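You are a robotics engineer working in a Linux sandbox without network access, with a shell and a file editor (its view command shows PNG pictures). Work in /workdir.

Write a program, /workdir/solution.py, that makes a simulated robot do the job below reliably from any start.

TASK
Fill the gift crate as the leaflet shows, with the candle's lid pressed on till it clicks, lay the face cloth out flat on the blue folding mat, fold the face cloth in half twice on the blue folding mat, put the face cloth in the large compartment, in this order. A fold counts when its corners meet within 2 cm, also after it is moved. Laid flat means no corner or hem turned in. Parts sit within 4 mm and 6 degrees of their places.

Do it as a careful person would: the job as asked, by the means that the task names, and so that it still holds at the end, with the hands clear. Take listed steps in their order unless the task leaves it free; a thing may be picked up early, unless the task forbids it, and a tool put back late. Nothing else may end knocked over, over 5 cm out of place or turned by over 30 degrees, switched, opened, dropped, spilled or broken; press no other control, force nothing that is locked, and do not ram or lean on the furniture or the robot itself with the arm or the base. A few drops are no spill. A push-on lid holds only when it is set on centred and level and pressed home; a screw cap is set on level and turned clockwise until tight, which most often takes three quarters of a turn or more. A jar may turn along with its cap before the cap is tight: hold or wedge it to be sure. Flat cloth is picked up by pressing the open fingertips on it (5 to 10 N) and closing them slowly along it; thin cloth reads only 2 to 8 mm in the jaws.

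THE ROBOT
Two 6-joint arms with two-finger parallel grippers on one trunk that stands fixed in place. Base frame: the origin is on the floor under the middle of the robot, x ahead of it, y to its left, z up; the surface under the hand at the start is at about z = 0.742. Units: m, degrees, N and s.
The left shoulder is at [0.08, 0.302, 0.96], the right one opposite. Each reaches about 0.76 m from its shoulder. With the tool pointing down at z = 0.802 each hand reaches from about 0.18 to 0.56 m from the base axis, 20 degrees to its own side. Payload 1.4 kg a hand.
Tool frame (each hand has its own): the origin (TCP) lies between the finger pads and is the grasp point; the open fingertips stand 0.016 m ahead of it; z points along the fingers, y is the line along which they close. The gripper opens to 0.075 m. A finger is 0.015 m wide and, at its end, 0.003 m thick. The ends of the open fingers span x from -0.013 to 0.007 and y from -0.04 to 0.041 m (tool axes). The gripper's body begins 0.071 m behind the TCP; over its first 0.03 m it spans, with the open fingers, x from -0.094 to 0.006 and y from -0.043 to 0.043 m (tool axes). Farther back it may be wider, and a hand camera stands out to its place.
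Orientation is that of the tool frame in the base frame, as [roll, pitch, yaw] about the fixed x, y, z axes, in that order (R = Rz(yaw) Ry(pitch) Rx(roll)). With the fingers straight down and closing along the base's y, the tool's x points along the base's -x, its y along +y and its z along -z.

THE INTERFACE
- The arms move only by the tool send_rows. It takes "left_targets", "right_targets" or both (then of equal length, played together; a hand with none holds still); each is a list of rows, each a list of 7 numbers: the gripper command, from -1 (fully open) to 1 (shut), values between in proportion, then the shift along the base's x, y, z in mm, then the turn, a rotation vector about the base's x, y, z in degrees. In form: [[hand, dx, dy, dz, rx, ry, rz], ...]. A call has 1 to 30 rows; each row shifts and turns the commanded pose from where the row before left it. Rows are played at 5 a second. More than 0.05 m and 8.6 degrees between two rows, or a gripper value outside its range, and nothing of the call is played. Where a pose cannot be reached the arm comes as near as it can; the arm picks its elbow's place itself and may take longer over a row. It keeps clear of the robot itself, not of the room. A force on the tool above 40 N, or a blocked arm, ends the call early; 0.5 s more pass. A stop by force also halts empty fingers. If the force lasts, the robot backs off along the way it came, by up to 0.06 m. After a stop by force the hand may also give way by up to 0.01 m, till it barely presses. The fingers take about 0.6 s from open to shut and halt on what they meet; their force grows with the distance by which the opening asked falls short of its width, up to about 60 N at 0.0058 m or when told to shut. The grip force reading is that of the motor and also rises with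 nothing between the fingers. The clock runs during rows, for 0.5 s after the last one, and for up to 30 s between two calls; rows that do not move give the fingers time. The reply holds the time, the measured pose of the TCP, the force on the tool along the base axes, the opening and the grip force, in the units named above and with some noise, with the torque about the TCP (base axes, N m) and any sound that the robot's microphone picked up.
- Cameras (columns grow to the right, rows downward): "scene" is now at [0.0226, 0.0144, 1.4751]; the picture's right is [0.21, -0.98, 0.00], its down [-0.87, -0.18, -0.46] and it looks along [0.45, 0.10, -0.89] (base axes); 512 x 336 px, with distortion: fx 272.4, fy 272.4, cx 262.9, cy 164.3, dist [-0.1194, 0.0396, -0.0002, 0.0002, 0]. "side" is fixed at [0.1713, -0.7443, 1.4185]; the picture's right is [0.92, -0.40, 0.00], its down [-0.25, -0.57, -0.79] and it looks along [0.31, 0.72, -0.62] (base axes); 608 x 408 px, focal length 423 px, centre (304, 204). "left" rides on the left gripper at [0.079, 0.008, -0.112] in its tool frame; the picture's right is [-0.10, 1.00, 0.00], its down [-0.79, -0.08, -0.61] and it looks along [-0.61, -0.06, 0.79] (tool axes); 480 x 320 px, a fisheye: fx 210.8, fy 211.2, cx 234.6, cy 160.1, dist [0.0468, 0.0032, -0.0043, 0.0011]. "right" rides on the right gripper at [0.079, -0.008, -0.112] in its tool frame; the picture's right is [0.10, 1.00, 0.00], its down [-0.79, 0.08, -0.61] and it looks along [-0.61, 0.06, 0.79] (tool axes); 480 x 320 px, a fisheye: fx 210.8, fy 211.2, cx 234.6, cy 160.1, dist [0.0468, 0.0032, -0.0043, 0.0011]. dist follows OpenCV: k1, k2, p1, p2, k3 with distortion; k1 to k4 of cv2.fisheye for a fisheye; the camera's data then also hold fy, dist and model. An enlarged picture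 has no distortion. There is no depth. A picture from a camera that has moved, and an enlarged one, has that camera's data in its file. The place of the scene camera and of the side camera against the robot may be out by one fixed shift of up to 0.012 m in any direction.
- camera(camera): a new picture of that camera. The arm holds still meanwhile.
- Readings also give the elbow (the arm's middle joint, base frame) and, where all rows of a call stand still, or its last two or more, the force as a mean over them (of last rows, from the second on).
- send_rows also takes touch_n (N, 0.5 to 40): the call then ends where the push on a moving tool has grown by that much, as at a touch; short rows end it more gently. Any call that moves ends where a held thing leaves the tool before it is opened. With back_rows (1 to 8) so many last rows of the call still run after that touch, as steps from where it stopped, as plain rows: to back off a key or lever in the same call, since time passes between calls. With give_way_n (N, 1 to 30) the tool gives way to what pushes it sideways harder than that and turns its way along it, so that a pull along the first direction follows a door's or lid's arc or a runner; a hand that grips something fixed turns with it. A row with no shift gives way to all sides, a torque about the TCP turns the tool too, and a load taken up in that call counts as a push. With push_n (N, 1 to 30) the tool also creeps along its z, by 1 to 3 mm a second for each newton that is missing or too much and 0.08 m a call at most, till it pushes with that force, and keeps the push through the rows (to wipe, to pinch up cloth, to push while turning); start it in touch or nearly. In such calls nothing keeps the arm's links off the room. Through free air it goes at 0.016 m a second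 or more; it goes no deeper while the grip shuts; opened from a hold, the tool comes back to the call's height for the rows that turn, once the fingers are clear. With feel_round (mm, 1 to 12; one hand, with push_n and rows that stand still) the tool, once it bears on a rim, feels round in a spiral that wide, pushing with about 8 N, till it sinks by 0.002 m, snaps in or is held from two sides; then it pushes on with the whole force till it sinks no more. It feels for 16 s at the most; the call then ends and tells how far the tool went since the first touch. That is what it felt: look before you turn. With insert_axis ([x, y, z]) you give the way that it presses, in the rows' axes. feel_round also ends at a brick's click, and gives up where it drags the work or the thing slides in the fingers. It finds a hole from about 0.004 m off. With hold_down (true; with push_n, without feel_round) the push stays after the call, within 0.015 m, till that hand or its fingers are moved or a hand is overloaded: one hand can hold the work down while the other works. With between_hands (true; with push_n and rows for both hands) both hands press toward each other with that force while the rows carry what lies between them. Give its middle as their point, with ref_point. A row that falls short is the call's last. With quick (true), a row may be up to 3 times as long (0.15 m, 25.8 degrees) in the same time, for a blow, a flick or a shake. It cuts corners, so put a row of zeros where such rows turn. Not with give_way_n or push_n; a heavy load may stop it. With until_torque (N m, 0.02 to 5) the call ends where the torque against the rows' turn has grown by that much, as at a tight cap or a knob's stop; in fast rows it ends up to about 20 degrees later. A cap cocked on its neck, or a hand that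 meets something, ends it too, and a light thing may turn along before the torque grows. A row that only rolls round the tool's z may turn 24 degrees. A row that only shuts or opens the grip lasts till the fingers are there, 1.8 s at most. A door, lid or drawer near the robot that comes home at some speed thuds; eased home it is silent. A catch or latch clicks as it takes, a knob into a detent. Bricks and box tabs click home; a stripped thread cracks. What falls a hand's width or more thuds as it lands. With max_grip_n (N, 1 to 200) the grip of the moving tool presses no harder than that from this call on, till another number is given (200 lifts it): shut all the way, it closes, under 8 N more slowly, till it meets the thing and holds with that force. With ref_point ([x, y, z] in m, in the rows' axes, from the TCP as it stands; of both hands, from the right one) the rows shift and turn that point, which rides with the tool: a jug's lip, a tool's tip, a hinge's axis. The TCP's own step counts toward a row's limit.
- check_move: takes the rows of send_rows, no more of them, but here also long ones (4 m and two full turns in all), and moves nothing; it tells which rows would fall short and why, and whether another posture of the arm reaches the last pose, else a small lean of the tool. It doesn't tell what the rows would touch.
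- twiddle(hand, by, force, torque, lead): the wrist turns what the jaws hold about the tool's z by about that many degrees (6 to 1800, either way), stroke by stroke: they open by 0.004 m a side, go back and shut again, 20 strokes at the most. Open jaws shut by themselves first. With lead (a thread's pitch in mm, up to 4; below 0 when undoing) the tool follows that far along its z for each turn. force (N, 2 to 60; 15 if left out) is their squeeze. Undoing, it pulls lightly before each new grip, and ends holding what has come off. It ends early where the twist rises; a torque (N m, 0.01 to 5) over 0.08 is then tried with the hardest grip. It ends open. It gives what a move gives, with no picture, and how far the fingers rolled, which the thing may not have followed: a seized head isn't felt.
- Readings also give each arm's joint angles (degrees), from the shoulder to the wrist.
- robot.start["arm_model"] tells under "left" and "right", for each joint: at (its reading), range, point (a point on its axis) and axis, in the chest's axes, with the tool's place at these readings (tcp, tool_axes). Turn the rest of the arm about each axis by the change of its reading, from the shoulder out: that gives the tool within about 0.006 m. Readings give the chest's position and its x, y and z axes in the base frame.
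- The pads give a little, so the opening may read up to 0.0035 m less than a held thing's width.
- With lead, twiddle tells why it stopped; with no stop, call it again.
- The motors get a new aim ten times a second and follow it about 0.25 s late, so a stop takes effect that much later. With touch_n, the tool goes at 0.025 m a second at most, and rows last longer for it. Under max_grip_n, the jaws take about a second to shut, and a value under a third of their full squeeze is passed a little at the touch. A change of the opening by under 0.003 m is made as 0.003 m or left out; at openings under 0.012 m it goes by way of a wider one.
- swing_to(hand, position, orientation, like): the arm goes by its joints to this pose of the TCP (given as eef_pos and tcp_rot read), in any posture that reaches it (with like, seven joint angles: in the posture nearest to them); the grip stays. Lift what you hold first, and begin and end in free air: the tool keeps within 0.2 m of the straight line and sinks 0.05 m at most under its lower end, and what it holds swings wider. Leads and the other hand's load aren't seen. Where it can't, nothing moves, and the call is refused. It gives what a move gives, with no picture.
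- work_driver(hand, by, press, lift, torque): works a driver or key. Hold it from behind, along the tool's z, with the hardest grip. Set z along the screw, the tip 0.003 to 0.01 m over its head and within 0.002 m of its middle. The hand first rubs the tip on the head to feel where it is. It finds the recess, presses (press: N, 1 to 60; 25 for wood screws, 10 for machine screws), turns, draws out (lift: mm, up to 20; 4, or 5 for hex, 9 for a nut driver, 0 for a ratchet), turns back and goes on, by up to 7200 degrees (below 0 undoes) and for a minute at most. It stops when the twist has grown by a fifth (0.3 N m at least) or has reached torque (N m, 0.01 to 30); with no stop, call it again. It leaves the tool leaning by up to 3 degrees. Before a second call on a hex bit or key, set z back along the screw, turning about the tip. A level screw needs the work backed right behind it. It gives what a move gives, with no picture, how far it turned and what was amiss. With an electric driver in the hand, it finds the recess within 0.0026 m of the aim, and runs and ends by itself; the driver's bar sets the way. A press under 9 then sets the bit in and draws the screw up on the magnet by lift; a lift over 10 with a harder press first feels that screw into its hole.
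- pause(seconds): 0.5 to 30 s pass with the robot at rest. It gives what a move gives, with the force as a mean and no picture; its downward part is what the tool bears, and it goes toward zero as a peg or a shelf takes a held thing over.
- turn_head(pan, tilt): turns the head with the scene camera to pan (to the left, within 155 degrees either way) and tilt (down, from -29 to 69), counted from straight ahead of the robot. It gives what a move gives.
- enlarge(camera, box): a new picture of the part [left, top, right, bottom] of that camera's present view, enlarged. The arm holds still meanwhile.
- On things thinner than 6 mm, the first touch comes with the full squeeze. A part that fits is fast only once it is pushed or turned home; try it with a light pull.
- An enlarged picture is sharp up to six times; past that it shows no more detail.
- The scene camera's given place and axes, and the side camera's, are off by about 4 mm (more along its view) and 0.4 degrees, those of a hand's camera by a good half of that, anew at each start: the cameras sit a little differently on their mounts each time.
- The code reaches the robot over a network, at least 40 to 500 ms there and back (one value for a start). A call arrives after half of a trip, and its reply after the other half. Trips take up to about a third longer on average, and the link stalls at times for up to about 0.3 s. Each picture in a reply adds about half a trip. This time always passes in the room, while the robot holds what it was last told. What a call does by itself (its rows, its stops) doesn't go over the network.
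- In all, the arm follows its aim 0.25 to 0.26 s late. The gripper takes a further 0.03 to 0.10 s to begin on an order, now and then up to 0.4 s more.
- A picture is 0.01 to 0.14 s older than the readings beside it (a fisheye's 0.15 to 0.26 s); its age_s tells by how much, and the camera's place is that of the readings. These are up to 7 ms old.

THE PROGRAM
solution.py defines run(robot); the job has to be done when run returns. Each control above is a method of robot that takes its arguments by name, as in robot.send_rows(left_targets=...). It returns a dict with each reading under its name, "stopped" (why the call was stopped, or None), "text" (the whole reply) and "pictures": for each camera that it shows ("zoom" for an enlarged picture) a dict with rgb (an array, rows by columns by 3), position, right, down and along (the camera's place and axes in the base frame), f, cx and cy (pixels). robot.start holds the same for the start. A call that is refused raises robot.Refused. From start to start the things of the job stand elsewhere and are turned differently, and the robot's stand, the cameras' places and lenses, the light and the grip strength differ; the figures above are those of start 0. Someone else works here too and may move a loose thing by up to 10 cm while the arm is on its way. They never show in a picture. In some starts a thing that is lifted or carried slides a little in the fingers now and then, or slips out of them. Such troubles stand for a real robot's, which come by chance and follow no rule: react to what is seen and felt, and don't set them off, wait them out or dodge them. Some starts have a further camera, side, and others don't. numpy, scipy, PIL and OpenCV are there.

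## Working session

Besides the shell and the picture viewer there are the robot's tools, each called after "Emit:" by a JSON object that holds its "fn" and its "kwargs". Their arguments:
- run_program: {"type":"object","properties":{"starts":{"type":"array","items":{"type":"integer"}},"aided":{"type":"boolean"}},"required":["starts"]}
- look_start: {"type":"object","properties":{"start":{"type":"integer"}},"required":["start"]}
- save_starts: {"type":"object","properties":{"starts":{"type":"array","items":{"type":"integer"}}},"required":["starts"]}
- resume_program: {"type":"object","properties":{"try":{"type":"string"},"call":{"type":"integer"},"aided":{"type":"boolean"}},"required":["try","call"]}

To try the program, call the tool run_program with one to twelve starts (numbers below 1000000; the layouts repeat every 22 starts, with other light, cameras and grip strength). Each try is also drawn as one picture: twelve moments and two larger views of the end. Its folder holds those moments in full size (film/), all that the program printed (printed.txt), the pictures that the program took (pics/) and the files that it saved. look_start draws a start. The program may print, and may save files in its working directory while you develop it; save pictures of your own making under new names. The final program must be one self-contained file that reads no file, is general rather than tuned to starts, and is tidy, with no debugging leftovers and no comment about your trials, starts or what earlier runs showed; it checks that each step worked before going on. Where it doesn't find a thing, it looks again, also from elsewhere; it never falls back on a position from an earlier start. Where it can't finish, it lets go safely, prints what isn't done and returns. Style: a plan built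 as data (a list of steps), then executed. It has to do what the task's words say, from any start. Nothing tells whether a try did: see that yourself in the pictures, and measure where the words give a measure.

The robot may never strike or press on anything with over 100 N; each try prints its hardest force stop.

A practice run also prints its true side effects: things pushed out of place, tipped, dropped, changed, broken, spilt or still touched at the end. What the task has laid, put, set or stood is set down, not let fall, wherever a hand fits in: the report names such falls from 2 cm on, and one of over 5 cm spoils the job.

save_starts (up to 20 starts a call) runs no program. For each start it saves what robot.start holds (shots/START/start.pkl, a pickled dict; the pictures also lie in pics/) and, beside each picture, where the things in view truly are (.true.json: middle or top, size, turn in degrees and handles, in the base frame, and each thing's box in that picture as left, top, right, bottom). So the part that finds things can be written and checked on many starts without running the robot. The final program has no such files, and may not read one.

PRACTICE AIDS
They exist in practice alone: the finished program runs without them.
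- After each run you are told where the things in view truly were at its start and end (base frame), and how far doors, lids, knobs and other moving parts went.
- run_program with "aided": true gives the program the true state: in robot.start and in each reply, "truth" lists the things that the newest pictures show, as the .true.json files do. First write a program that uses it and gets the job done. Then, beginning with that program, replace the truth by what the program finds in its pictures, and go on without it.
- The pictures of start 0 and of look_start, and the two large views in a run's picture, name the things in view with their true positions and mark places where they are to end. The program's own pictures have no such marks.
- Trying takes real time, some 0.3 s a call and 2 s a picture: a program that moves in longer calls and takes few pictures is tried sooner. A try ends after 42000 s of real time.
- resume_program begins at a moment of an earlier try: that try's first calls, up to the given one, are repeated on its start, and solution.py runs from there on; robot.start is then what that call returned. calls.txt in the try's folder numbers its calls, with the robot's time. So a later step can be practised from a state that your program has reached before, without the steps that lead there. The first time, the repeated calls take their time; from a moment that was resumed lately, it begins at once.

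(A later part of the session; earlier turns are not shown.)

```bash
cd /workdir; cat src/g_crate.py
```

```text
# ---------------------------------------------------------------- filling the crate

@dataclass
class Fit:
    """Where a part belongs in its host's frame, how deep its seat is, how the hand may be tilted, and the way in.

    Each point of the way says how far the part's low edge is ahead of the side of the mouth and how deep in it,
    in millimetres, and the part's slant and yaw in degrees. The low edge dips in short of that side and is pushed
    against it, which the soft wrist allows; then the part is brought level.
    """
    host: str
    place: Pose
    depth: float
    tilts: tuple
    way: tuple


FITS = {
    "divider": Fit("crate", level((0.066, 0, CRATE_FLOOR), 90), 0.040, (-20, 30),
                   ((-2, 6, 5, 0), (6, 7, 5, 0), (6, 9, 1.5, 0), (6, 10, -1, 0),
                    (6, 11, -1.5, 1.2), (6, 12, -2, -1.2), (3, 15, -1, 0))),
    "insert": Fit("crate", level((0.1022, 0, CRATE_FLOOR), -90), 0.040, (0, 45),
                  ((-4, 6, 5, 0), (4, 7, 5, 0), (4, 9, 1.5, 0), (3, 13, -1, 0))),
    "lid": Fit("candle", Pose((0, 0, 0.033)), 0.011, (15, 35), ((-3, 3.5, -12, 0), (2, 5, -12, 0), (2, 8, 0, 0))),
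    **{name: Fit("insert", Pose((x / 1000, 0, 0.012)), 0.014, (30, 40),
                 ((-0.15 * radius, 3.5, 18, 0), (2, 5.5, 18, 0), (3, 5.5, 18, 0), (3, 8, 0, 0)))
       for name, (x, radius) in HOLES.items()}}

GRIP_FORCE = 40
LID_FORCE = 28
NUDGE_FORCE = 6


class Packer:
    """Puts the parts in their places. The right hand seats them; what it can't take as it lies goes by way of the mat."""

    def __init__(self, bench):
        self.bench, self.rig, self.parts = bench, bench.rig, bench.parts
        self.pressed = set()

    def pack(self, name):
        part, trouble = self.parts[name], None
        for _ in range(12):
            try:
                if trouble:
                    self.free_hands()
                    self.bench.find(self.parts["crate"])
                    self.bench.find(part)
                trouble = None
                if not self.is_home(part):
                    self.advance(part)
                if self.is_home(part):
                    part.seated_in = self.parts[FITS[name].host]
                    return
            except Failed as failure:
                trouble = failure
                print(f"{name}: {trouble}")
        raise trouble or Failed(f"the {name} does not sit in its place")

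    def goal(self, part):
        fit = FITS[part.name]
        return self.parts[fit.host].pose @ fit.place

    def entering(self, part, goal, onward, ahead, dip, slant, yaw=0):
        """The part's pose at a point of its way into the goal."""
        fit = FITS[part.name]
        turn = about(UP, yaw) @ about(np.cross(UP, onward), slant)
        edge = onward * part.half[0] * np.sign(fit.way[0][2])
        return Pose(goal.p + (fit.depth - dip / 1000) * UP + ahead / 1000 * onward + edge - turn @ edge, turn @ goal.R)

    def is_home(self, part):
        off, top = self.goal(part).inv() @ part.pose, 2 * part.middle
        turn = 0 if part.round else abs(wrap(off.yaw, 180 if part.name == "divider" else 360))
        return (norm(off(top) - top) < 0.0045 and abs(off.p[2]) < 0.003 and max(off.lean, turn) < 4
                and (part.name != "lid" or self.rig.clicked))

    def stages(self, part):
        """Poses on a free spot of the mat that both hands reach well."""
        mat, things = self.bench.mat, self.bench.things(part)
        spots = mat([(x, y, 0) for x in np.arange(-0.11, 0.1, 0.02) for y in np.arange(-0.1, 0.1, 0.02)])
        room = np.min([thing.distance(spots + 0.01 * UP) for thing in things], 0)
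        spot = spots[np.argmin(norm(spots[:, :2] - (0.37, 0)) - 3 * np.minimum(room, 0.11))]
        poses = [level(spot, yaw) for yaw in ([0] if part.round else range(0, 360, 60))]
        if part.round and part.pose.lean > 45:
            poses += [pose.shifted(spot - TABLE_Z * UP) for pose in resting_poses(part, True)[::4]]
        return poses

    def advance(self, part):
        """Takes the part one stretch toward its place, or first slides what is out of reach nearer."""
        bench, fit, crate = self.bench, FITS[part.name], self.parts["crate"]
        off = self.goal(part).inv() @ part.pose
        if part.round and norm(off.p[:2]) < 0.005 and off.p[2] < fit.depth - 0.004 and part not in self.pressed:
            self.pressed.add(part)
            self.press(part, LID_FORCE if part.name == "lid" else NUDGE_FORCE)
            return
        self.pressed.discard(part)
        planner = Planner(part, bench.arms, bench.things(part))
        if part.name == "divider":
            unhindered = Planner(part, bench.arms, [])
            if self.slide(crate, lambda pose: pose.angle_to(crate.pose) / 3
                          + unhindered.rate("right", pose @ fit.place, pose.raised(0.05) @ fit.place)[0].min()):
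                return
        if self.slide(part, planner.cost_to_take):
            return
        goal = self.goal(part)
        entry = self.entering(part, goal, crate.pose.R[:, 0], 0, -10, fit.way[0][2] * part.round)
        carry = planner.carry(goal, entry, fit.tilts, self.stages(part))
        if carry is None:
            raise Failed(f"there is no way to take the {part.name} as it lies")
        self.pick(part, carry)
        self.rig.clicked = False
        if carry.final:
            self.seat(carry.arm, self.parts[fit.host].pose.inv() @ carry.place)
        else:
            self.set_down(carry.arm, carry.place)

    def approach(self, arm, part, grip, width):
        """Brings the hand over the grip and finds the part anew with the hand's own camera."""
        tool = part.pose @ grip
        centres, radii, _ = HAND_BALLS[arm.hand]
        rise = part.pose(part.hull)[:, 2].max() + 0.015 - (tool(centres)[:, 2] - radii).min()
        self.bench.hover(arm, tool.raised(max(rise, 0.03)), width)
        view = self.rig.look(arm.hand, part.pose(part.hull) if part.round else None, 0.02)
        upright = part.round and part.pose.lean < 45
        sighting = track(view, part, part.pose, doubt(4, 4 if part.round else 2, 0.3, 0 if upright else 2), self.bench.things())
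        if sighting.quality < LIKELY:
            raise Failed(f"the {part.name} is no longer where it was")
        self.bench.settle(part, sighting.pose)
        tool = part.pose @ grip
        self.rig.guide(arm, [tool.raised(max(rise - 0.01, 0.02)), tool], ease=3)
        if norm(arm.pose.p - tool.p) > 0.007:
            raise Failed(f"the hand did not get to the {part.name}")

    def slide(self, part, cost_at):
        """Draws the part over the table with shut fingertips, if that brings it into easier reach."""
        plan = plan_slide(part, self.bench.arms, self.bench.things(part), cost_at)
        if plan is None:
            return False
        arm, tool, shift, end = plan
        self.approach(arm, part, part.pose.inv() @ tool, 0.0)
        drawn = arm.aim.shifted(shift + 0.006 * unit(shift))
        self.rig.guide(arm, [drawn, drawn.shifted(-0.006 * unit(shift)), drawn.shifted(0.035 * UP - 0.006 * unit(shift))], 0.07)
        self.bench.settle(part, end)
        self.bench.find(part)
        return True

    def pick(self, part, carry):
        arm, hold = carry.arm, carry.hold
        self.approach(arm, part, carry.grip, hold.width + hold.spare)
        self.rig.grip({arm.hand: 0.0}, max_grip_n=GRIP_FORCE)
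        if not max(hold.width - 0.008, 0.0015) < arm.opening < hold.width + 0.004:
            raise Failed(f"the jaws did not close on the {part.name}")
        # the jaws centre the part and turn it square to themselves
        slack = (part.pose @ carry.grip).twist_to(arm.pose) * (1, 0, 1, 0, 1, 0)
        arm.load, arm.held = part, carry.grip.nudged(slack).inv()

    def measure_load(self, arm, view, leeway, slack=0.8):
        """Finds how the load truly lies in the jaws. It can slide along the pads and turn about their normal."""
        part, axes = arm.load, arm.pose.R
        if arm.opening < 0.0015:
            raise Failed(f"the {part.name} has slipped out of the jaws")
        guess = arm.pose @ arm.held
        swing = np.r_[np.cross(axes[:, 1], guess(part.middle) - arm.pose.p), axes[:, 1]] * np.radians(1)
        freedoms = np.array([np.r_[axes[:, 0], 0, 0, 0] / 1000, np.r_[axes[:, 2], 0, 0, 0] / 1000, swing])
        slack = doubt(slack, slack, 0.6 * slack, 0 if part.round else slack)
        near, far = (track(view, part, guess, freedoms.T @ np.diag(np.square(sizes)) @ freedoms + slack, self.bench.things())
                     for sizes in (np.multiply(leeway, (1, 1, 1.5)), np.minimum(np.multiply(leeway, (3, 3, 9)), 9)))
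        sighting = far if far.quality > near.quality + 0.12 else near
        if sighting.quality > 0.4:
            arm.held = arm.pose.inv() @ sighting.pose
        part.pose = arm.pose @ arm.held

    def sight(self, arm, place, leeway, host=None):
        """Measures the load in the jaws, and the host under it. Returns whether the host is where it was."""
        part, things, found = arm.load, self.bench.things(), True
        hull = (arm.pose @ arm.held)(part.hull)
        around = place.p + np.array([(x, y, 0.012) for x in (-0.025, 0.025) for y in (-0.045, 0.045)])
        view = self.rig.look(arm.hand, np.r_[hull, around] if part.round else None, 0.01)
        edge_on = part.name == "divider"
        self.measure_load(arm, view, 0 if edge_on else leeway)
        if host:
            uncertainty = doubt(1.5 * leeway, 0.75 * leeway, 0.2, 0 if host.round else leeway / 2)
            sighting = track(view, host, host.pose, uncertainty, things)
            found = sighting.quality > LIKELY
            if found:
                self.bench.settle(host, sighting.pose)
        if edge_on:
            view = self.rig.look("scene", np.r_[hull, place(part.hull)], 0.04)
            if host and found:
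                view.pose = host.pose @ track(view, host, host.pose, doubt(2, 0, 0, 0.5), things).pose.inv() @ view.pose
            self.measure_load(arm, view, max(leeway, 1.5), slack=0.3 if host else 1.5)
        return found

    def set_down(self, arm, place):
        self.bench.hover(arm, place.raised(0.02) @ arm.held.inv())
        self.sight(arm, place, 1.5)
        self.rig.guide(arm, [place.raised(height) @ arm.held.inv() for height in (0.012, -0.0005)], 0.05, ease=2)
        self.let_go(arm)

    def let_go(self, arm):
        """Opens the jaws as far as there is room, and rises clear of what they held."""
        part, tool = arm.load, arm.pose
        part.pose, arm.load = tool @ arm.held, None
        widths = np.minimum(arm.opening + np.array([0.016, 0.012, 0.009, 0.006]), FULL_OPENING)
        things = self.bench.things() if part.holes else self.bench.things(part)
        room = hand_clearance(arm.hand, stack([tool] * len(widths)), widths, things)[0]
        self.rig.grip({arm.hand: widths[np.argmax(np.minimum(room, 0.001))]})
        self.rig.guide(arm, tool.raised(part.pose(part.hull)[:, 2].max() + 0.01 - tool(TIP)[2]))

    def free_hands(self):
        """After a mishap: sets down what is still held, and lifts both hands clear."""
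        self.rig.call("pause", seconds=0.5)
        for arm in self.bench.arms.values():
            if arm.load and arm.opening < 0.0015:
                arm.load.pose, arm.load = None, None
            if not arm.load and arm.width == 0:
                self.rig.grip({arm.hand: min(arm.opening + 0.012, FULL_OPENING)})
            if arm.pose.p[2] < 0.88:
                self.rig.move({arm.hand: arm.aim.raised(0.88 - arm.pose.p[2])}, 0.12)
            self.rig.take_bearings(arm)
        for arm in self.bench.arms.values():
            if arm.load:
                places = stack([level(self.stages(arm.load)[0].p, yaw) for yaw in range(0, 360, 10)])
                costs = awkwardness(arm, places @ arm.held.inv(), arm.opening + 0.016, self.bench.things(arm.load), 0.02)
                self.set_down(arm, places[costs.argmin()])

    def seat(self, arm, place):
        """Lines the load up by eye over its place in the host's frame, and works it in from a slant."""
        part, fit, rig = arm.load, FITS[arm.load.name], self.rig
        host, rear = self.parts[fit.host], self.parts["crate"].pose.R[:, 0]
        onward = rear if part.round else (host.pose @ place).R[:, 0] * (1 if arm.held.R[0, 0] > 0 else -1)
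        back, _, slant, _ = fit.way[0]

        def tool(*point):
            return self.entering(part, host.pose @ place, onward, *point) @ arm.held.inv()

        def sunk():
            self.sight(arm, host.pose @ place, 1 if part.round else 2, host)
            off = (host.pose @ place).inv() @ part.pose
            high = off.p[2] + (0 if part.round else abs(off.R[2, 0]) * part.half[0])
            return (fit.depth - high) * (norm(off.p[:2]) < 0.008)

        self.bench.hover(arm, tool(back, -18, slant))
        if not self.sight(arm, host.pose @ place, 2, host):
            raise Failed(f"the {host.name} is no longer where it was")
        for attempt in range(6):
            last = stack([tool(0, 1000 * fit.depth - 4, 0)])
            if awkwardness(arm, last, arm.opening, self.bench.things(part), 0)[0] == np.inf:
                raise Failed(f"the {part.name} has shifted too far in the jaws")
            aside = 0.0004 * attempt * direction(137 * attempt)
            for _ in range(3):
                rig.guide(arm, tool(back, -5, slant).shifted(aside), 0.06, ease=3)
                rig.come_to_rest(arm)
                self.sight(arm, host.pose @ place, 0.7, host)
                if norm((part.pose.p - tool(back, -5, slant)(arm.held.p) - aside)[:2]) < 0.0015:
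                    break
            rig.guide(arm, [tool(*point).shifted(aside) for point in fit.way], 0.04, rows=2, rest=1)
            if sunk() > 0.003:
                rig.guide(arm, tool(0.5, 1000 * fit.depth + 1.5, 0).shifted(0.0012 * rear), 0.05, ease=2)
                if sunk() > fit.depth - 0.006:
                    break
            rig.guide(arm, arm.aim.raised(tool(0, -10, 0).p[2] - arm.aim.p[2]), 0.08, ease=2)
            self.sight(arm, host.pose @ place, 2, host)
        else:
            raise Failed(f"the {part.name} did not go in")
        self.let_go(arm)
        self.inspect(part)

    def press(self, part, force):
        """Presses on the part's top with shut fingertips, toward its high side."""
        arm = self.bench.arms["right"]
        top = part.pose(2 * part.middle) - 0.07 * at_height(part.pose.R[:, 2], 0)
        out = bearing(top - arm.chain.base)
        axes = [attitude(out, tilt, roll) for tilt in range(10, 41, 5) for roll in range(-90, 91, 30)]
        tools = stack([Pose(top - R @ TIP, R) for R in axes])
        things = self.bench.things(part, self.parts["candle"])
        tool = tools[np.argmin(awkwardness(arm, tools.raised(-0.008), 0, things, 0.03) + 20 * tools.R[:, 2, 2])]
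        self.approach(arm, part, part.pose.inv() @ tool, 0.0)
        tool = arm.aim
        self.rig.play({arm.hand: []}, 12, push_n=force, insert_axis=[0, 0, -1])
        self.rig.move({arm.hand: tool.raised(0.05)}, 0.1)
        self.rig.take_bearings(arm)
        self.inspect(part)

    def inspect(self, part):
        """With the hands out of the way, finds how the part and all that it sits in truly lie."""
        self.bench.travel({})
        guesses, lean = [part.pose], 0
        if part.name in FITS:
            self.inspect(self.parts[FITS[part.name].host])
            guesses, lean = [self.goal(part), part.pose], 1.5
        if not self.bench.confirm(part, *guesses, leeway=doubt(2, lean, lean, 0 if part.round else 1)):
            raise Failed(f"the {part.name} is not seen in its place")
```

```bash
cd /workdir; cat src/b_view.py src/c_parts.py
```

```text
# ---------------------------------------------------------------- pictures

TABLE_Z = 0.740
MAT_Z = 0.742
MAT_HALF = np.array([0.165, 0.170])
GRID_PITCH = 0.05
TABLE_GREEN = np.array([0.83, 1.0, 0.87])

# hue and its tolerance in degrees, least and greatest saturation, least brightness
COLOURS = {
    "mat": (214, 14, 0.30, 0.80, 0.15),
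    "table": (130, 45, 0.06, 0.33, 0.22),
    "cloth": (341, 14, 0.17, 0.75, 0.18),
    "wood": (33, 12, 0.20, 0.75, 0.20),
    "cork": (27, 11, 0.36, 0.80, 0.12),
    "white": (0, 181, -1.0, 0.20, 0.30),
    "blue": (214, 14, 0.52, 1.00, 0.25),
    "green": (121, 20, 0.32, 0.90, 0.18),
    "orange": (22, 10, 0.58, 1.00, 0.25),
    "purple": (268, 20, 0.27, 0.90, 0.15),
    "gold": (52, 16, 0.40, 1.00, 0.15),
}


def square(size):
    return np.ones((size, size), np.uint8)


def grow(mask, size):
    return cv2.dilate(mask.astype(np.uint8), square(size)) > 0


def shrink(mask, size):
    return cv2.erode(mask.astype(np.uint8), square(size)) > 0


def largest_blob(mask):
    count, labels, stats, _ = cv2.connectedComponentsWithStats(mask.astype(np.uint8))
    return labels == 1 + np.argmax(stats[1:, 4]) if count > 1 else mask > 0


def pixels_of(mask):
    return np.argwhere(mask)[:, ::-1].astype(float)


def thin_out(rows, count):
    return rows[np.random.default_rng(0).permutation(len(rows))[:count]]


class View:
    """A picture with its lens and the pose of its camera (x right, y down, z ahead)."""

    def __init__(self, picture, gains=1.0):
        self.rgb = picture["rgb"].astype(np.float32) / 255
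        self.size = np.array(self.rgb.shape[1::-1])
        self.focal = np.array([picture["f"], picture.get("fy", picture["f"])])
        self.centre = np.array([picture["cx"], picture["cy"]]) - 0.5
        self.lens, self.dist = picture.get("model"), picture.get("dist")
        self.reported = Pose(picture["position"],
                             orthonormal(np.c_[picture["right"], picture["down"], picture["along"]]))
        self.pose = self.reported
        self.tint(gains)

    def tint(self, gains):
        self.rgb = self.rgb * np.float32(gains)
        self.smooth = cv2.GaussianBlur(self.rgb, (0, 0), 0.9)
        self.hsv = cv2.cvtColor(self.smooth, cv2.COLOR_RGB2HSV)
        self.gradients = [cv2.Sobel(self.smooth, -1, dx, 1 - dx, scale=1 / 8) for dx in (1, 0)]
        self.grain = max(0.008, 3 * np.median(norm(self.gradients[0][::4, ::4])))
        dark = (self.hsv[..., 2] < 0.27) & (self.hsv[..., 1] * self.hsv[..., 2] < 0.05)
        self.fingers = grow(shrink(dark, 5), 11)

    def _stretch(self, r):
        k, s = self.dist, r * r
        if self.lens == "fisheye":
            return 1 + s * (k[0] + s * (k[1] + s * (k[2] + s * k[3])))
        return 1 + s * (k[0] + s * k[1]) if self.lens == "radial" else np.ones_like(r)

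    def image_of(self, local):
        """Pixels of points given in the camera's axes."""
        across = norm(local[..., :2])[..., None] + 1e-12
        ahead = local[..., 2:]
        r = np.arctan2(across, ahead) if self.lens == "fisheye" else across / np.maximum(ahead, 1e-3)
        return local[..., :2] / across * r * self._stretch(r) * self.focal + self.centre

    def project(self, points):
        return self.image_of(self.pose.local(points))

    def local_rays(self, pixels):
        flat = (np.asarray(pixels, float) - self.centre) / self.focal
        seen = r = norm(flat)[..., None] + 1e-12
        for _ in range(8 if self.lens else 0):
            r = seen / self._stretch(r)
        angle = r if self.lens == "fisheye" else np.arctan(r)
        return np.concatenate([flat / seen * np.sin(angle), np.cos(angle)], -1)

    def on_plane(self, pixels, z):
        return meet_plane(self.pose, self.local_rays(pixels), z)

    def contains(self, pixels, border=0):
        return ((pixels >= border) & (pixels <= self.size - 1 - border)).all(-1)

    def lookup(self, image, pixels):
        """The nearest pixel's value, and zero outside the picture."""
        at = np.clip(np.rint(pixels), 0, self.size - 1).astype(int)
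        return image[at[..., 1], at[..., 0]] * self.contains(pixels)

    def white_balance(self, table_points):
        """Gains that turn the commonest colour at these points into the table's green."""
        pixels = self.project(table_points)
        at = np.rint(pixels[self.contains(pixels)]).astype(int)
        colours = self.smooth[at[:, 1], at[:, 0]]
        logs = np.log(TABLE_GREEN / colours[colours.min(1) > 0.2])
        logs -= logs.mean(1, keepdims=True)
        alike = max(cKDTree(logs).query_ball_point(logs, 0.03), key=len)
        return np.exp(np.median(logs[alike], 0))

    def mask(self, colour):
        hue, tolerance, least, most, darkest = COLOURS[colour]
        h, s, v = cv2.split(self.hsv)
        return (np.abs(wrap(h - hue)) < tolerance) & (s > least) & (s <= most) & (v > darkest)


def meet_plane(camera, local_rays, z):
    rays = local_rays @ camera.R.T
    return camera.p + rays * ((z - camera.p[2]) / np.minimum(rays[..., 2:], -0.03))


def solve(residuals, scale, start=None, spread=1.0, rounds=8, usual=0.0):
    """Least squares that discounts residuals beyond `spread`; a parameter `scale` off `usual` costs one unit."""
    scale = np.asarray(scale, float)
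    eye = np.eye(len(scale))
    x = np.zeros(len(scale)) if start is None else (start - usual) / scale
    for _ in range(rounds):
        now = residuals(usual + x * scale)
        slope = np.stack([residuals(usual + (x + 1e-5 * e) * scale) - now for e in eye], 1) / 1e-5
        weighted = slope.T / (1 + (now / spread) ** 2) * (np.abs(slope).max(1) < 1e4)
        step = np.linalg.solve(weighted @ slope + eye, -weighted @ now - x)
        x = x + step
        if np.abs(step).max() < 2e-3:
            break
    return usual + x * scale


# ---------------------------------------------------------------- the mat

def mat_features(view):
    """Pixels on the mat's grid lines, just inside its border, and on the table just outside it."""
    region = largest_blob(grow(shrink(grow(view.mask("mat"), 9), 17), 9))
    outside = shrink(view.mask("table"), 5) & grow(region, 25)
    down, right = np.gradient(cv2.GaussianBlur(view.rgb[..., 0], (0, 0), 1.3))
    mixed, across = np.gradient(right)
    along = np.gradient(down, axis=0)
    curve = (across + along) / 2 - np.hypot((across - along) / 2, mixed)
    ridge = (curve < -0.009) & shrink(region, 5)
    angle = 0.5 * np.arctan2(2 * mixed[ridge], (across - along)[ridge]) + np.pi / 2
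    normal = np.c_[np.cos(angle), np.sin(angle)]
    step = -normal * ((np.c_[right[ridge], down[ridge]] * normal).sum(1) / curve[ridge])[:, None]
    lines = (pixels_of(ridge) + step)[np.abs(step).max(1) < 0.55]
    return lines, pixels_of(region & ~shrink(region, 17)), pixels_of(outside)


def locate_camera(view, mat, shift=0.01, turn=5.0):
    """The camera's pose from its picture of the mat, or None; view.pose is off by about shift and turn."""
    lines, inside, outside = (view.local_rays(thin_out(pixels, count))
                              for pixels, count in zip(mat_features(view), (900, 150, 150)))
    if len(lines) < 250:
        return None
    guess, scale = mat.inv() @ view.pose, np.repeat([shift, np.radians(turn)], 3)

    def landing(twist, rays):
        camera = guess.nudged(twist)
        points = meet_plane(camera, rays, 0.0)
        return points[:, :2], view.focal[0] / norm(points - camera.p)

    def off_grid(twist, rays):
        points, pixels_per_metre = landing(twist, rays)
        off = points - np.clip(np.rint(points / GRID_PITCH), -3, 3) * GRID_PITCH
        return np.where(np.abs(off[:, 0]) < np.abs(off[:, 1]), off[:, 0], off[:, 1]) * pixels_per_metre

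    def off_border(twist):
        points, pixels_per_metre = landing(twist, np.r_[inside, outside])
        beyond = (np.abs(points) - MAT_HALF).max(1) * pixels_per_metre
        return np.r_[np.maximum(beyond[:len(inside)], 0), np.minimum(beyond[len(inside):], 0)]

    def off_both(twist):
        return np.r_[off_grid(twist, lines[:250]), off_border(twist)]

    best, least = None, np.inf
    for freedom in (0.1, 0.01, 0.5):
        twist = solve(off_border, scale * freedom, spread=6.0)
        twist = solve(off_both, scale * 0.2, twist, spread=3.0)
        twist = solve(lambda x: off_grid(x, lines), scale * 3, twist, spread=0.4)
        misfit = np.minimum(np.abs(off_both(twist)), 2).mean()
        if np.median(np.abs(off_grid(twist, lines))) < 0.25 and misfit < least - 0.01:
            best, least = twist, misfit
        if least < 0.25:
            break
    return None if best is None or np.abs(best / scale).max() > 3.5 else mat @ guess.nudged(best)


def rough_mat(view):
    """Where the mat lies by the outline of its blue, or None."""
    pixels = pixels_of(view.mask("mat"))
    points = view.on_plane(pixels, MAT_Z)
    near = np.zeros(view.rgb.shape[:2], bool)
    near[tuple(pixels[(points[:, 0] < 0.85) & (np.abs(points[:, 1]) < 0.7)].T[::-1].astype(int))] = True
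    region = largest_blob(grow(shrink(grow(near, 5), 17), 13))
    if region.sum() < 1500:
        return None
    centre, size, yaw = cv2.minAreaRect(view.on_plane(pixels_of(region), MAT_Z)[:, :2].astype(np.float32))
    return level(at_height(centre, MAT_Z), wrap(yaw, 90)) if 0.29 < min(size) and max(size) < 0.38 else None


# ---------------------------------------------------------------- the table from above

CELL = 0.002
CHART = np.stack(np.meshgrid(np.arange(0.1, 1.0, CELL), np.arange(-0.7, 0.7, CELL), 0, indexing="ij"), -1)[:, :, 0]


def chart_of(view, mask, z):
    """The mask as it lies on the level z, seen from above."""
    return view.lookup(mask, view.project(CHART + z * UP))


def leaflet_foot(view, mat):
    """The middle of the lower edge of the leaflet that stands behind the mat, with x pointing away; or None."""
    offset = CHART - mat.p
    behind = (offset[..., 0] > MAT_HALF[0]) & (offset[..., 0] < 0.44) & (np.abs(offset[..., 1]) < 0.4)
    paper = chart_of(view, view.mask("white") & ~view.mask("table"), TABLE_Z) & behind
    paper = largest_blob(shrink(paper, 3))
    if paper.sum() < 2000:
        return None
    columns = np.flatnonzero(paper.any(0))
    front, yaws = CHART[paper.argmax(0)[columns], columns], np.arange(-20, 21)
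    depths = np.array([front @ direction(yaw) for yaw in yaws])
    in_line = np.abs(depths[:, None] - depths[..., None]) < 0.003
    best, middle = np.unravel_index(in_line.sum(-1).argmax(), depths.shape)
    edge = front[np.abs(depths[best] - depths[best, middle]) < 0.008]
    return level(at_height((edge[0] + edge[-1]) / 2, TABLE_Z), yaws[best])


# ---------------------------------------------------------------- the parts

@dataclass
class Solid:
    """A box or an upright cylinder in its part's frame."""
    centre: np.ndarray
    half: np.ndarray
    round: bool

    def distance(self, points):
        off = np.abs(points - self.centre)
        off = np.stack([norm(off[..., :2]), off[..., 2]], -1) - self.half[1:] if self.round else off - self.half
        return norm(np.maximum(off, 0)) + np.minimum(off.max(-1), 0)

    def blocks(self, points, ends):
        """Whether the lines from the points to their ends pass through it."""
        start, step, half = points - self.centre, ends - points + 1e-12, self.half - 0.0004
        enter, leave = np.sort([(-half - start) / step, (half - start) / step], 0)
        if self.round:
            speed = norm(step[:, :2])
            nearest = -dot(start[:, :2], step[:, :2]) / speed ** 2
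            miss = norm(start[:, :2] + nearest[:, None] * step[:, :2])
            within = np.sqrt(np.maximum(half[0] ** 2 - miss ** 2, 0)) / speed
            enter[:, 0], leave[:, 0] = nearest - within, nearest + within
        return np.maximum(enter.max(1), 0) < np.minimum(leave.min(1), 1)

    def rim(self, end, spacing, ease=0.0):
        """Points round its top (end = 1) or bottom (end = -1), each with the edge's direction."""
        if self.round:
            angle = np.linspace(0, 2 * np.pi, int(2 * np.pi * self.half[0] / spacing) + 4, endpoint=False)
            out = np.c_[np.cos(angle), np.sin(angle), 0 * angle]
            return np.c_[self.centre + (out + end * UP) * (self.half - ease), np.cross(UP, out)]
        return np.concatenate([self.line((sign * out + end * UP) * self.half, along, spacing)
                               for out, along in ((EX, EY), (EY, EX)) for sign in (-1, 1)])

    def line(self, middle, along, spacing):
        count = int(2 * (self.half @ along) / spacing) + 6
        shares = (np.arange(count)[:, None] + 0.5) * 2 / count - 1
        return np.c_[self.centre + middle + shares * along * self.half, np.tile(along, (count, 1))]

    def sides(self, eye, spacing):
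        """Points on its upright edges, or on the outline of its round wall as the eye sees it."""
        if self.round:
            toward = at_height(eye - self.centre, 0)
            angle = np.degrees(np.arccos(min(self.half[0] / norm(toward), 1)))
            middles = [direction(bearing(toward) + sign * angle) for sign in (-1, 1)]
        else:
            middles = [a * EX + b * EY for a in (-1, 1) for b in (-1, 1)]
        return np.concatenate([self.line(middle * self.half, UP, spacing) for middle in middles])


def box(x, y, z, is_round=False):
    """A solid from its spans in millimetres; a single number is a half width."""
    low, high = np.transpose([span if np.ndim(span) else (-span, span) for span in (x, y, z)]) / 1000
    return Solid((low + high) / 2, np.abs(high - low) / 2, is_round)


def cylinder(radius, z, x=0.0):
    return box((x - radius, x + radius), radius, z, True)


@dataclass(eq=False)
class Part:
    """A rigid thing. Its frame stands at the middle of its foot.

    `drawn` are the solids whose edges show in pictures, `rims` those of which only the top edge shows.
    """
    name: str
    colour: str
    solids: list
    drawn: list = None
    rims: list = ()
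    holes: list = ()
    pose: Pose = None
    seated_in: "Part" = None

    def __post_init__(self):
        self.drawn = self.drawn or self.solids
        self.round = self.solids[0].round
        self.half = np.max([solid.centre + solid.half for solid in self.solids], 0) * (1, 1, 0.5)
        self.height = 2 * self.half[2]
        self.middle = UP * self.half[2]
        self.hull = np.concatenate([solid.rim(end, 0.008) for solid in self.drawn for end in (-1, 1)])[:, :3]

    def distance(self, points):
        local = self.pose.local(points)
        return np.max([np.min([solid.distance(local) for solid in self.solids], 0)]
                      + [-hole.distance(local) for hole in self.holes], 0)

    def blocks(self, pose, points, ends):
        points, ends = pose.local(points), pose.local(ends)
        return np.any([solid.blocks(points, ends) for solid in self.solids], 0)

    def edges(self, pose, eye, others=()):
        """Points on the edges that the eye sees, and their directions."""
        spacing = norm(self.half) / 30
        ease = 0.0003 * self.round
        outline = np.concatenate([solid.rim(end, spacing, ease) for solid in self.drawn for end in (-1, 1)]
                                 + [solid.sides(pose.local(eye), spacing) for solid in self.drawn])
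        if self.round:
            points = pose(outline[:, :3])
            outline = outline[~self.blocks(pose, points, 2 * points - eye)]
        edges = np.concatenate([outline] + [solid.rim(1, spacing) for solid in self.rims])
        points = pose(edges[:, :3])
        hidden = self.blocks(pose, points, eye)
        for other in others:
            hidden |= other.blocks(other.pose, points, eye)
        return points[~hidden], edges[~hidden, 3:] @ pose.R.T


HOLDER_FLOOR = 0.005
CRATE_FLOOR = 0.006

# for each item: its hole's place along the insert, and the hole's radius, in millimetres
HOLES = {"shower gel": (-74.2, 14.8), "lotion": (-38.6, 14.8), "lip balm": (-8.0, 9.8),
         "bath salts": (25.6, 17.8), "candle": (69.2, 19.8)}


def make_parts():
    bottle = [cylinder(14, (0, 60)), cylinder(9.3, (68, 82))]
    shoulder = [cylinder(13.9, (50, 64)), cylinder(11.5, (60, 69))]
    candle = [cylinder(19, (0, 36))]
    walls = [solid for s in (-1, 1) for solid in (
        box((s * 131, s * 137), 102, (0, 46)), box(137, (s * 96, s * 102), (0, 46)),
        box((58.5, 62.5), (s * 91, s * 97), (0, 46)), box((69.5, 73.5), (s * 91, s * 97), (0, 46)))]
    return {part.name: part for part in (
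        Part("crate", "wood", walls + [box(137, 102, (0, 6))], [box(137, 102, (0, 46))], [box(131, 96, (6, 46))]),
        Part("divider", "white", [box(95, 3, (0, 52))]),
        Part("insert", "cork", [box(94.5, 26, (0, 26))],
             rims=[cylinder(radius, (12, 26), x) for x, radius in HOLES.values()],
             holes=[cylinder(radius, (12, 60), x) for x, radius in HOLES.values()]),
        Part("shower gel", "blue", bottle + shoulder, bottle),
        Part("lotion", "green", bottle + shoulder, bottle),
        Part("lip balm", "orange", [cylinder(9, (0, 68))]),
        Part("bath salts", "purple", [cylinder(17, (0, 62))]),
        Part("candle", "gold", candle + [cylinder(17.6, (30, 44))], candle, [cylinder(16.4, (40, 44))]),
        Part("lid", "gold", [cylinder(19.6, (0, 12.7))]))}


# ---------------------------------------------------------------- finding parts in pictures

@dataclass
class Sighting:
    """A fitted pose, its covariance, and the share of the part's visible edges that bear it out."""
    pose: Pose
    doubt: np.ndarray
    quality: float


def best_of(sightings):
    return max(filter(None, sightings), key=lambda sighting: sighting.quality, default=None)


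def doubt(across, height, lean, yaw):
    """Covariance of a shift in millimetres and a turn in degrees about a part's middle, in the room's axes."""
    return np.diag(np.r_[np.array([across, across, height]) / 1000, np.radians([lean, lean, yaw])] ** 2 + 1e-12)


def displaced(part, pose, twist):
    middle, turn = pose(part.middle), rotation(twist[3:])
    return Pose(turn @ (pose.p - middle) + middle + twist[:3], turn @ pose.R)


def edge_profiles(view, part, pose, others, spread):
    """Searches across each visible edge of the part.

    Gives how a twist moves the edges, in pixels, and for every offset searched the way to the nearest edge seen.
    """
    points, along = part.edges(pose, view.pose.p, others)
    pixels = view.project(points)
    keep = view.contains(pixels, 4) & ~view.lookup(view.fingers, pixels)
    points, along, pixels = points[keep], along[keep], pixels[keep]
    if len(points) < 20:
        return None, None
    tangent = unit(view.project(points + 1e-4 * along) - pixels)
    normal = tangent[:, ::-1] * (1, -1)
    per_shift = np.stack([dot(view.project(points + 1e-5 * e) - pixels, normal) / 1e-5 for e in np.eye(3)], 1)
    slope = np.c_[per_shift, np.cross(points - pose(part.middle), per_shift)]
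    reach = int(min(3 * norm(slope @ spread).max(), 90)) + 5
    offsets = np.arange(-reach - 1, reach + 2)
    grid = (pixels[:, None] + offsets[:, None] * normal[:, None]).astype(np.float32)
    right, down = (cv2.remap(image, grid[..., 0], grid[..., 1], cv2.INTER_LINEAR) for image in view.gradients)
    strength, sideways = (norm(right * d[:, :1, None] + down * d[:, 1:, None]) for d in (normal, tangent))
    before, here, after = strength[:, :-2], strength[:, 1:-1], strength[:, 2:]
    peak = ((here > before) & (here >= after) & (here > view.grain) & (here > 2 * sideways[:, 1:-1])
            & (here > 0.45 * ndimage.maximum_filter1d(here, 9)))
    places = offsets[1:-1] + (after - before) / (2 * np.maximum(2 * here - before - after, 1e-9))
    below = np.maximum.accumulate(np.where(peak, places, -1e3), 1) - offsets[1:-1]
    above = np.minimum.accumulate(np.where(peak, places, 1e3)[:, ::-1], 1)[:, ::-1] - offsets[1:-1]
    return slope, np.where(np.abs(below) < np.abs(above), below, above)


def best_twist(slope, gaps, spread):
    """Random search, coarse to fine, for the twist that brings most edges onto edges in the picture."""
    random = np.random.default_rng(0)
    rows = thin_out(np.arange(len(gaps)), 140)
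    moves, reach, misses = (slope @ spread)[rows], gaps.shape[1] // 2, np.abs(gaps)
    best = np.zeros((1, 6))
    for size in (1.2, 0.5, 0.25, 0.12, 0.06):
        tries = np.r_[best, best[random.integers(len(best), size=900)] + size * random.normal(size=(900, 6))]
        at = np.clip(np.rint(tries @ moves.T).astype(int) + reach, 0, 2 * reach)
        tolerance = max(1.5, size * reach / 7)
        cost = np.minimum(misses[rows, at] / tolerance, 1).mean(1) + 0.004 * dot(tries, tries)
        best = tries[np.argsort(cost)[:15]]
    return spread @ best[0]


def track(view, part, guess, uncertainty, others=()):
    """Fits the part's edges to the picture, starting from a guess with that covariance."""
    spread, twist = np.linalg.cholesky(uncertainty), np.zeros(6)
    others = [other for other in others if other is not part and other.pose is not None]
    for share, tolerance in ((1, 0), (0.3, 0), (0, 3.0), (0, 2.0), (0, 1.5), (0, 1.5)):
        slope, gaps = edge_profiles(view, part, displaced(part, guess, twist), others, spread * share)
        if slope is None:
            return Sighting(guess, uncertainty, 0.0)
        if share:
            twist = twist + best_twist(slope, gaps, spread * share)
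            continue
        gap = gaps[:, gaps.shape[1] // 2]
        blur = np.maximum(1, 0.00025 * norm(slope[:, :3]))
        weighted = slope.T * np.maximum(1 - (gap / (1.5 * tolerance * blur)) ** 2, 0) ** 2 / (1.5 * blur) ** 2
        prior = np.linalg.inv(uncertainty)
        covariance = np.linalg.inv(weighted @ slope + prior)
        twist = twist + covariance @ (weighted @ gap - prior @ twist)
    return Sighting(displaced(part, guess, twist), covariance, (np.abs(gap) < 1.3 * blur).sum() / (len(gap) + 10))


# colours that may be mistaken for one another
LOOKALIKES = {"cork": ("wood",), "orange": ("wood", "cork"), "gold": ("wood", "cork", "gold"), "white": ("wood", "white")}


def silhouette(view, points):
    mask = np.zeros(view.rgb.shape[:2], np.uint8)
    return cv2.fillConvexPoly(mask, cv2.convexHull(np.rint(view.project(points)).astype(np.int32)), 1) > 0


def resting_poses(part, fallen):
    """The ways in which the part may rest on the table, with its middle over the origin."""
    if fallen:
        turns = [about(UP, yaw) @ about(EY, 90) for yaw in range(0, 360, 15)]
        return [Pose(UP * (TABLE_Z + part.half[0]) - turn @ part.middle, turn) for turn in turns]
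    yaws = {"crate": range(-30, 31, 5), "divider": range(-90, 90, 6), "insert": range(-180, 180, 9)}
    return [level(UP * (TABLE_Z + HOLDER_FLOOR * (part.name == "divider")), yaw) for yaw in yaws.get(part.name, [0])]


def rough_poses(view, part, others, fallen):
    """Poses at which the part's outline fits a patch of its colour, best first."""
    mask = view.mask(part.colour) & ~view.mask("table")
    for other in others:
        if other is not part and other.pose is not None and other.colour in LOOKALIKES.get(part.colour, ()):
            mask &= ~silhouette(view, other.pose(other.hull))
    count, labels, stats, centres = cv2.connectedComponentsWithStats(grow(mask, 5).astype(np.uint8))
    found = []
    for blob in 1 + np.argsort(-stats[1:, 4])[:12]:
        for rest in resting_poses(part, fallen):
            middle = rest(part.middle)
            spot = view.on_plane(centres[blob], middle[2])
            outline = view.project(rest(part.hull) + spot - middle) - centres[blob]
            outline = cv2.convexHull(np.rint(outline).astype(np.int32))
            area, size = cv2.contourArea(outline), np.abs(outline).max() + 6
            if norm(spot[:2]) > 1.05 or area < 12 or stats[blob, 4] < 0.15 * area:
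                break
            inside = cv2.fillConvexPoly(np.zeros((2 * size + 1,) * 2, np.uint8), outline + size, 1) > 0
            ring = grow(inside, 11) & ~inside
            kernel = (inside / inside.sum() - ring / ring.sum()).astype(np.float32)
            left, top, width, height = stats[blob, :4]
            window = np.pad(mask, size)[top:top + height + 2 * size, left:left + width + 2 * size]
            _, score, _, at = cv2.minMaxLoc(cv2.matchTemplate(window.astype(np.float32), kernel, cv2.TM_CCORR))
            if score > 0.2:
                found.append((score, rest.shifted(view.on_plane(np.add(at, (left, top)), middle[2]) - middle)))
    poses = []
    for _, pose in sorted(found, key=lambda item: -item[0]):
        if all(norm(pose.p - other.p) > 0.02 or pose.angle_to(other) > 20 for other in poses):
            poses.append(pose)
    return poses[:4]


def spot(view, part, others, fallen=False):
    """The best sighting of the part anywhere in the picture, or None."""
    uncertainty = doubt(6, 1, 0, 0 if part.round and not fallen else 5)
    sightings = [track(view, part, pose, uncertainty, others) for pose in rough_poses(view, part, others, fallen)]
    sightings = [sighting for sighting in sightings if view.contains(view.project(sighting.pose(part.hull))).mean() > 0.85]
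    for twin in (other for other in others if other.colour == part.colour and other is not part):
        sightings = [sighting for sighting in sightings if np.median(twin.distance(sighting.pose(part.hull))) > 0.015]
    return best_of(sightings)
```

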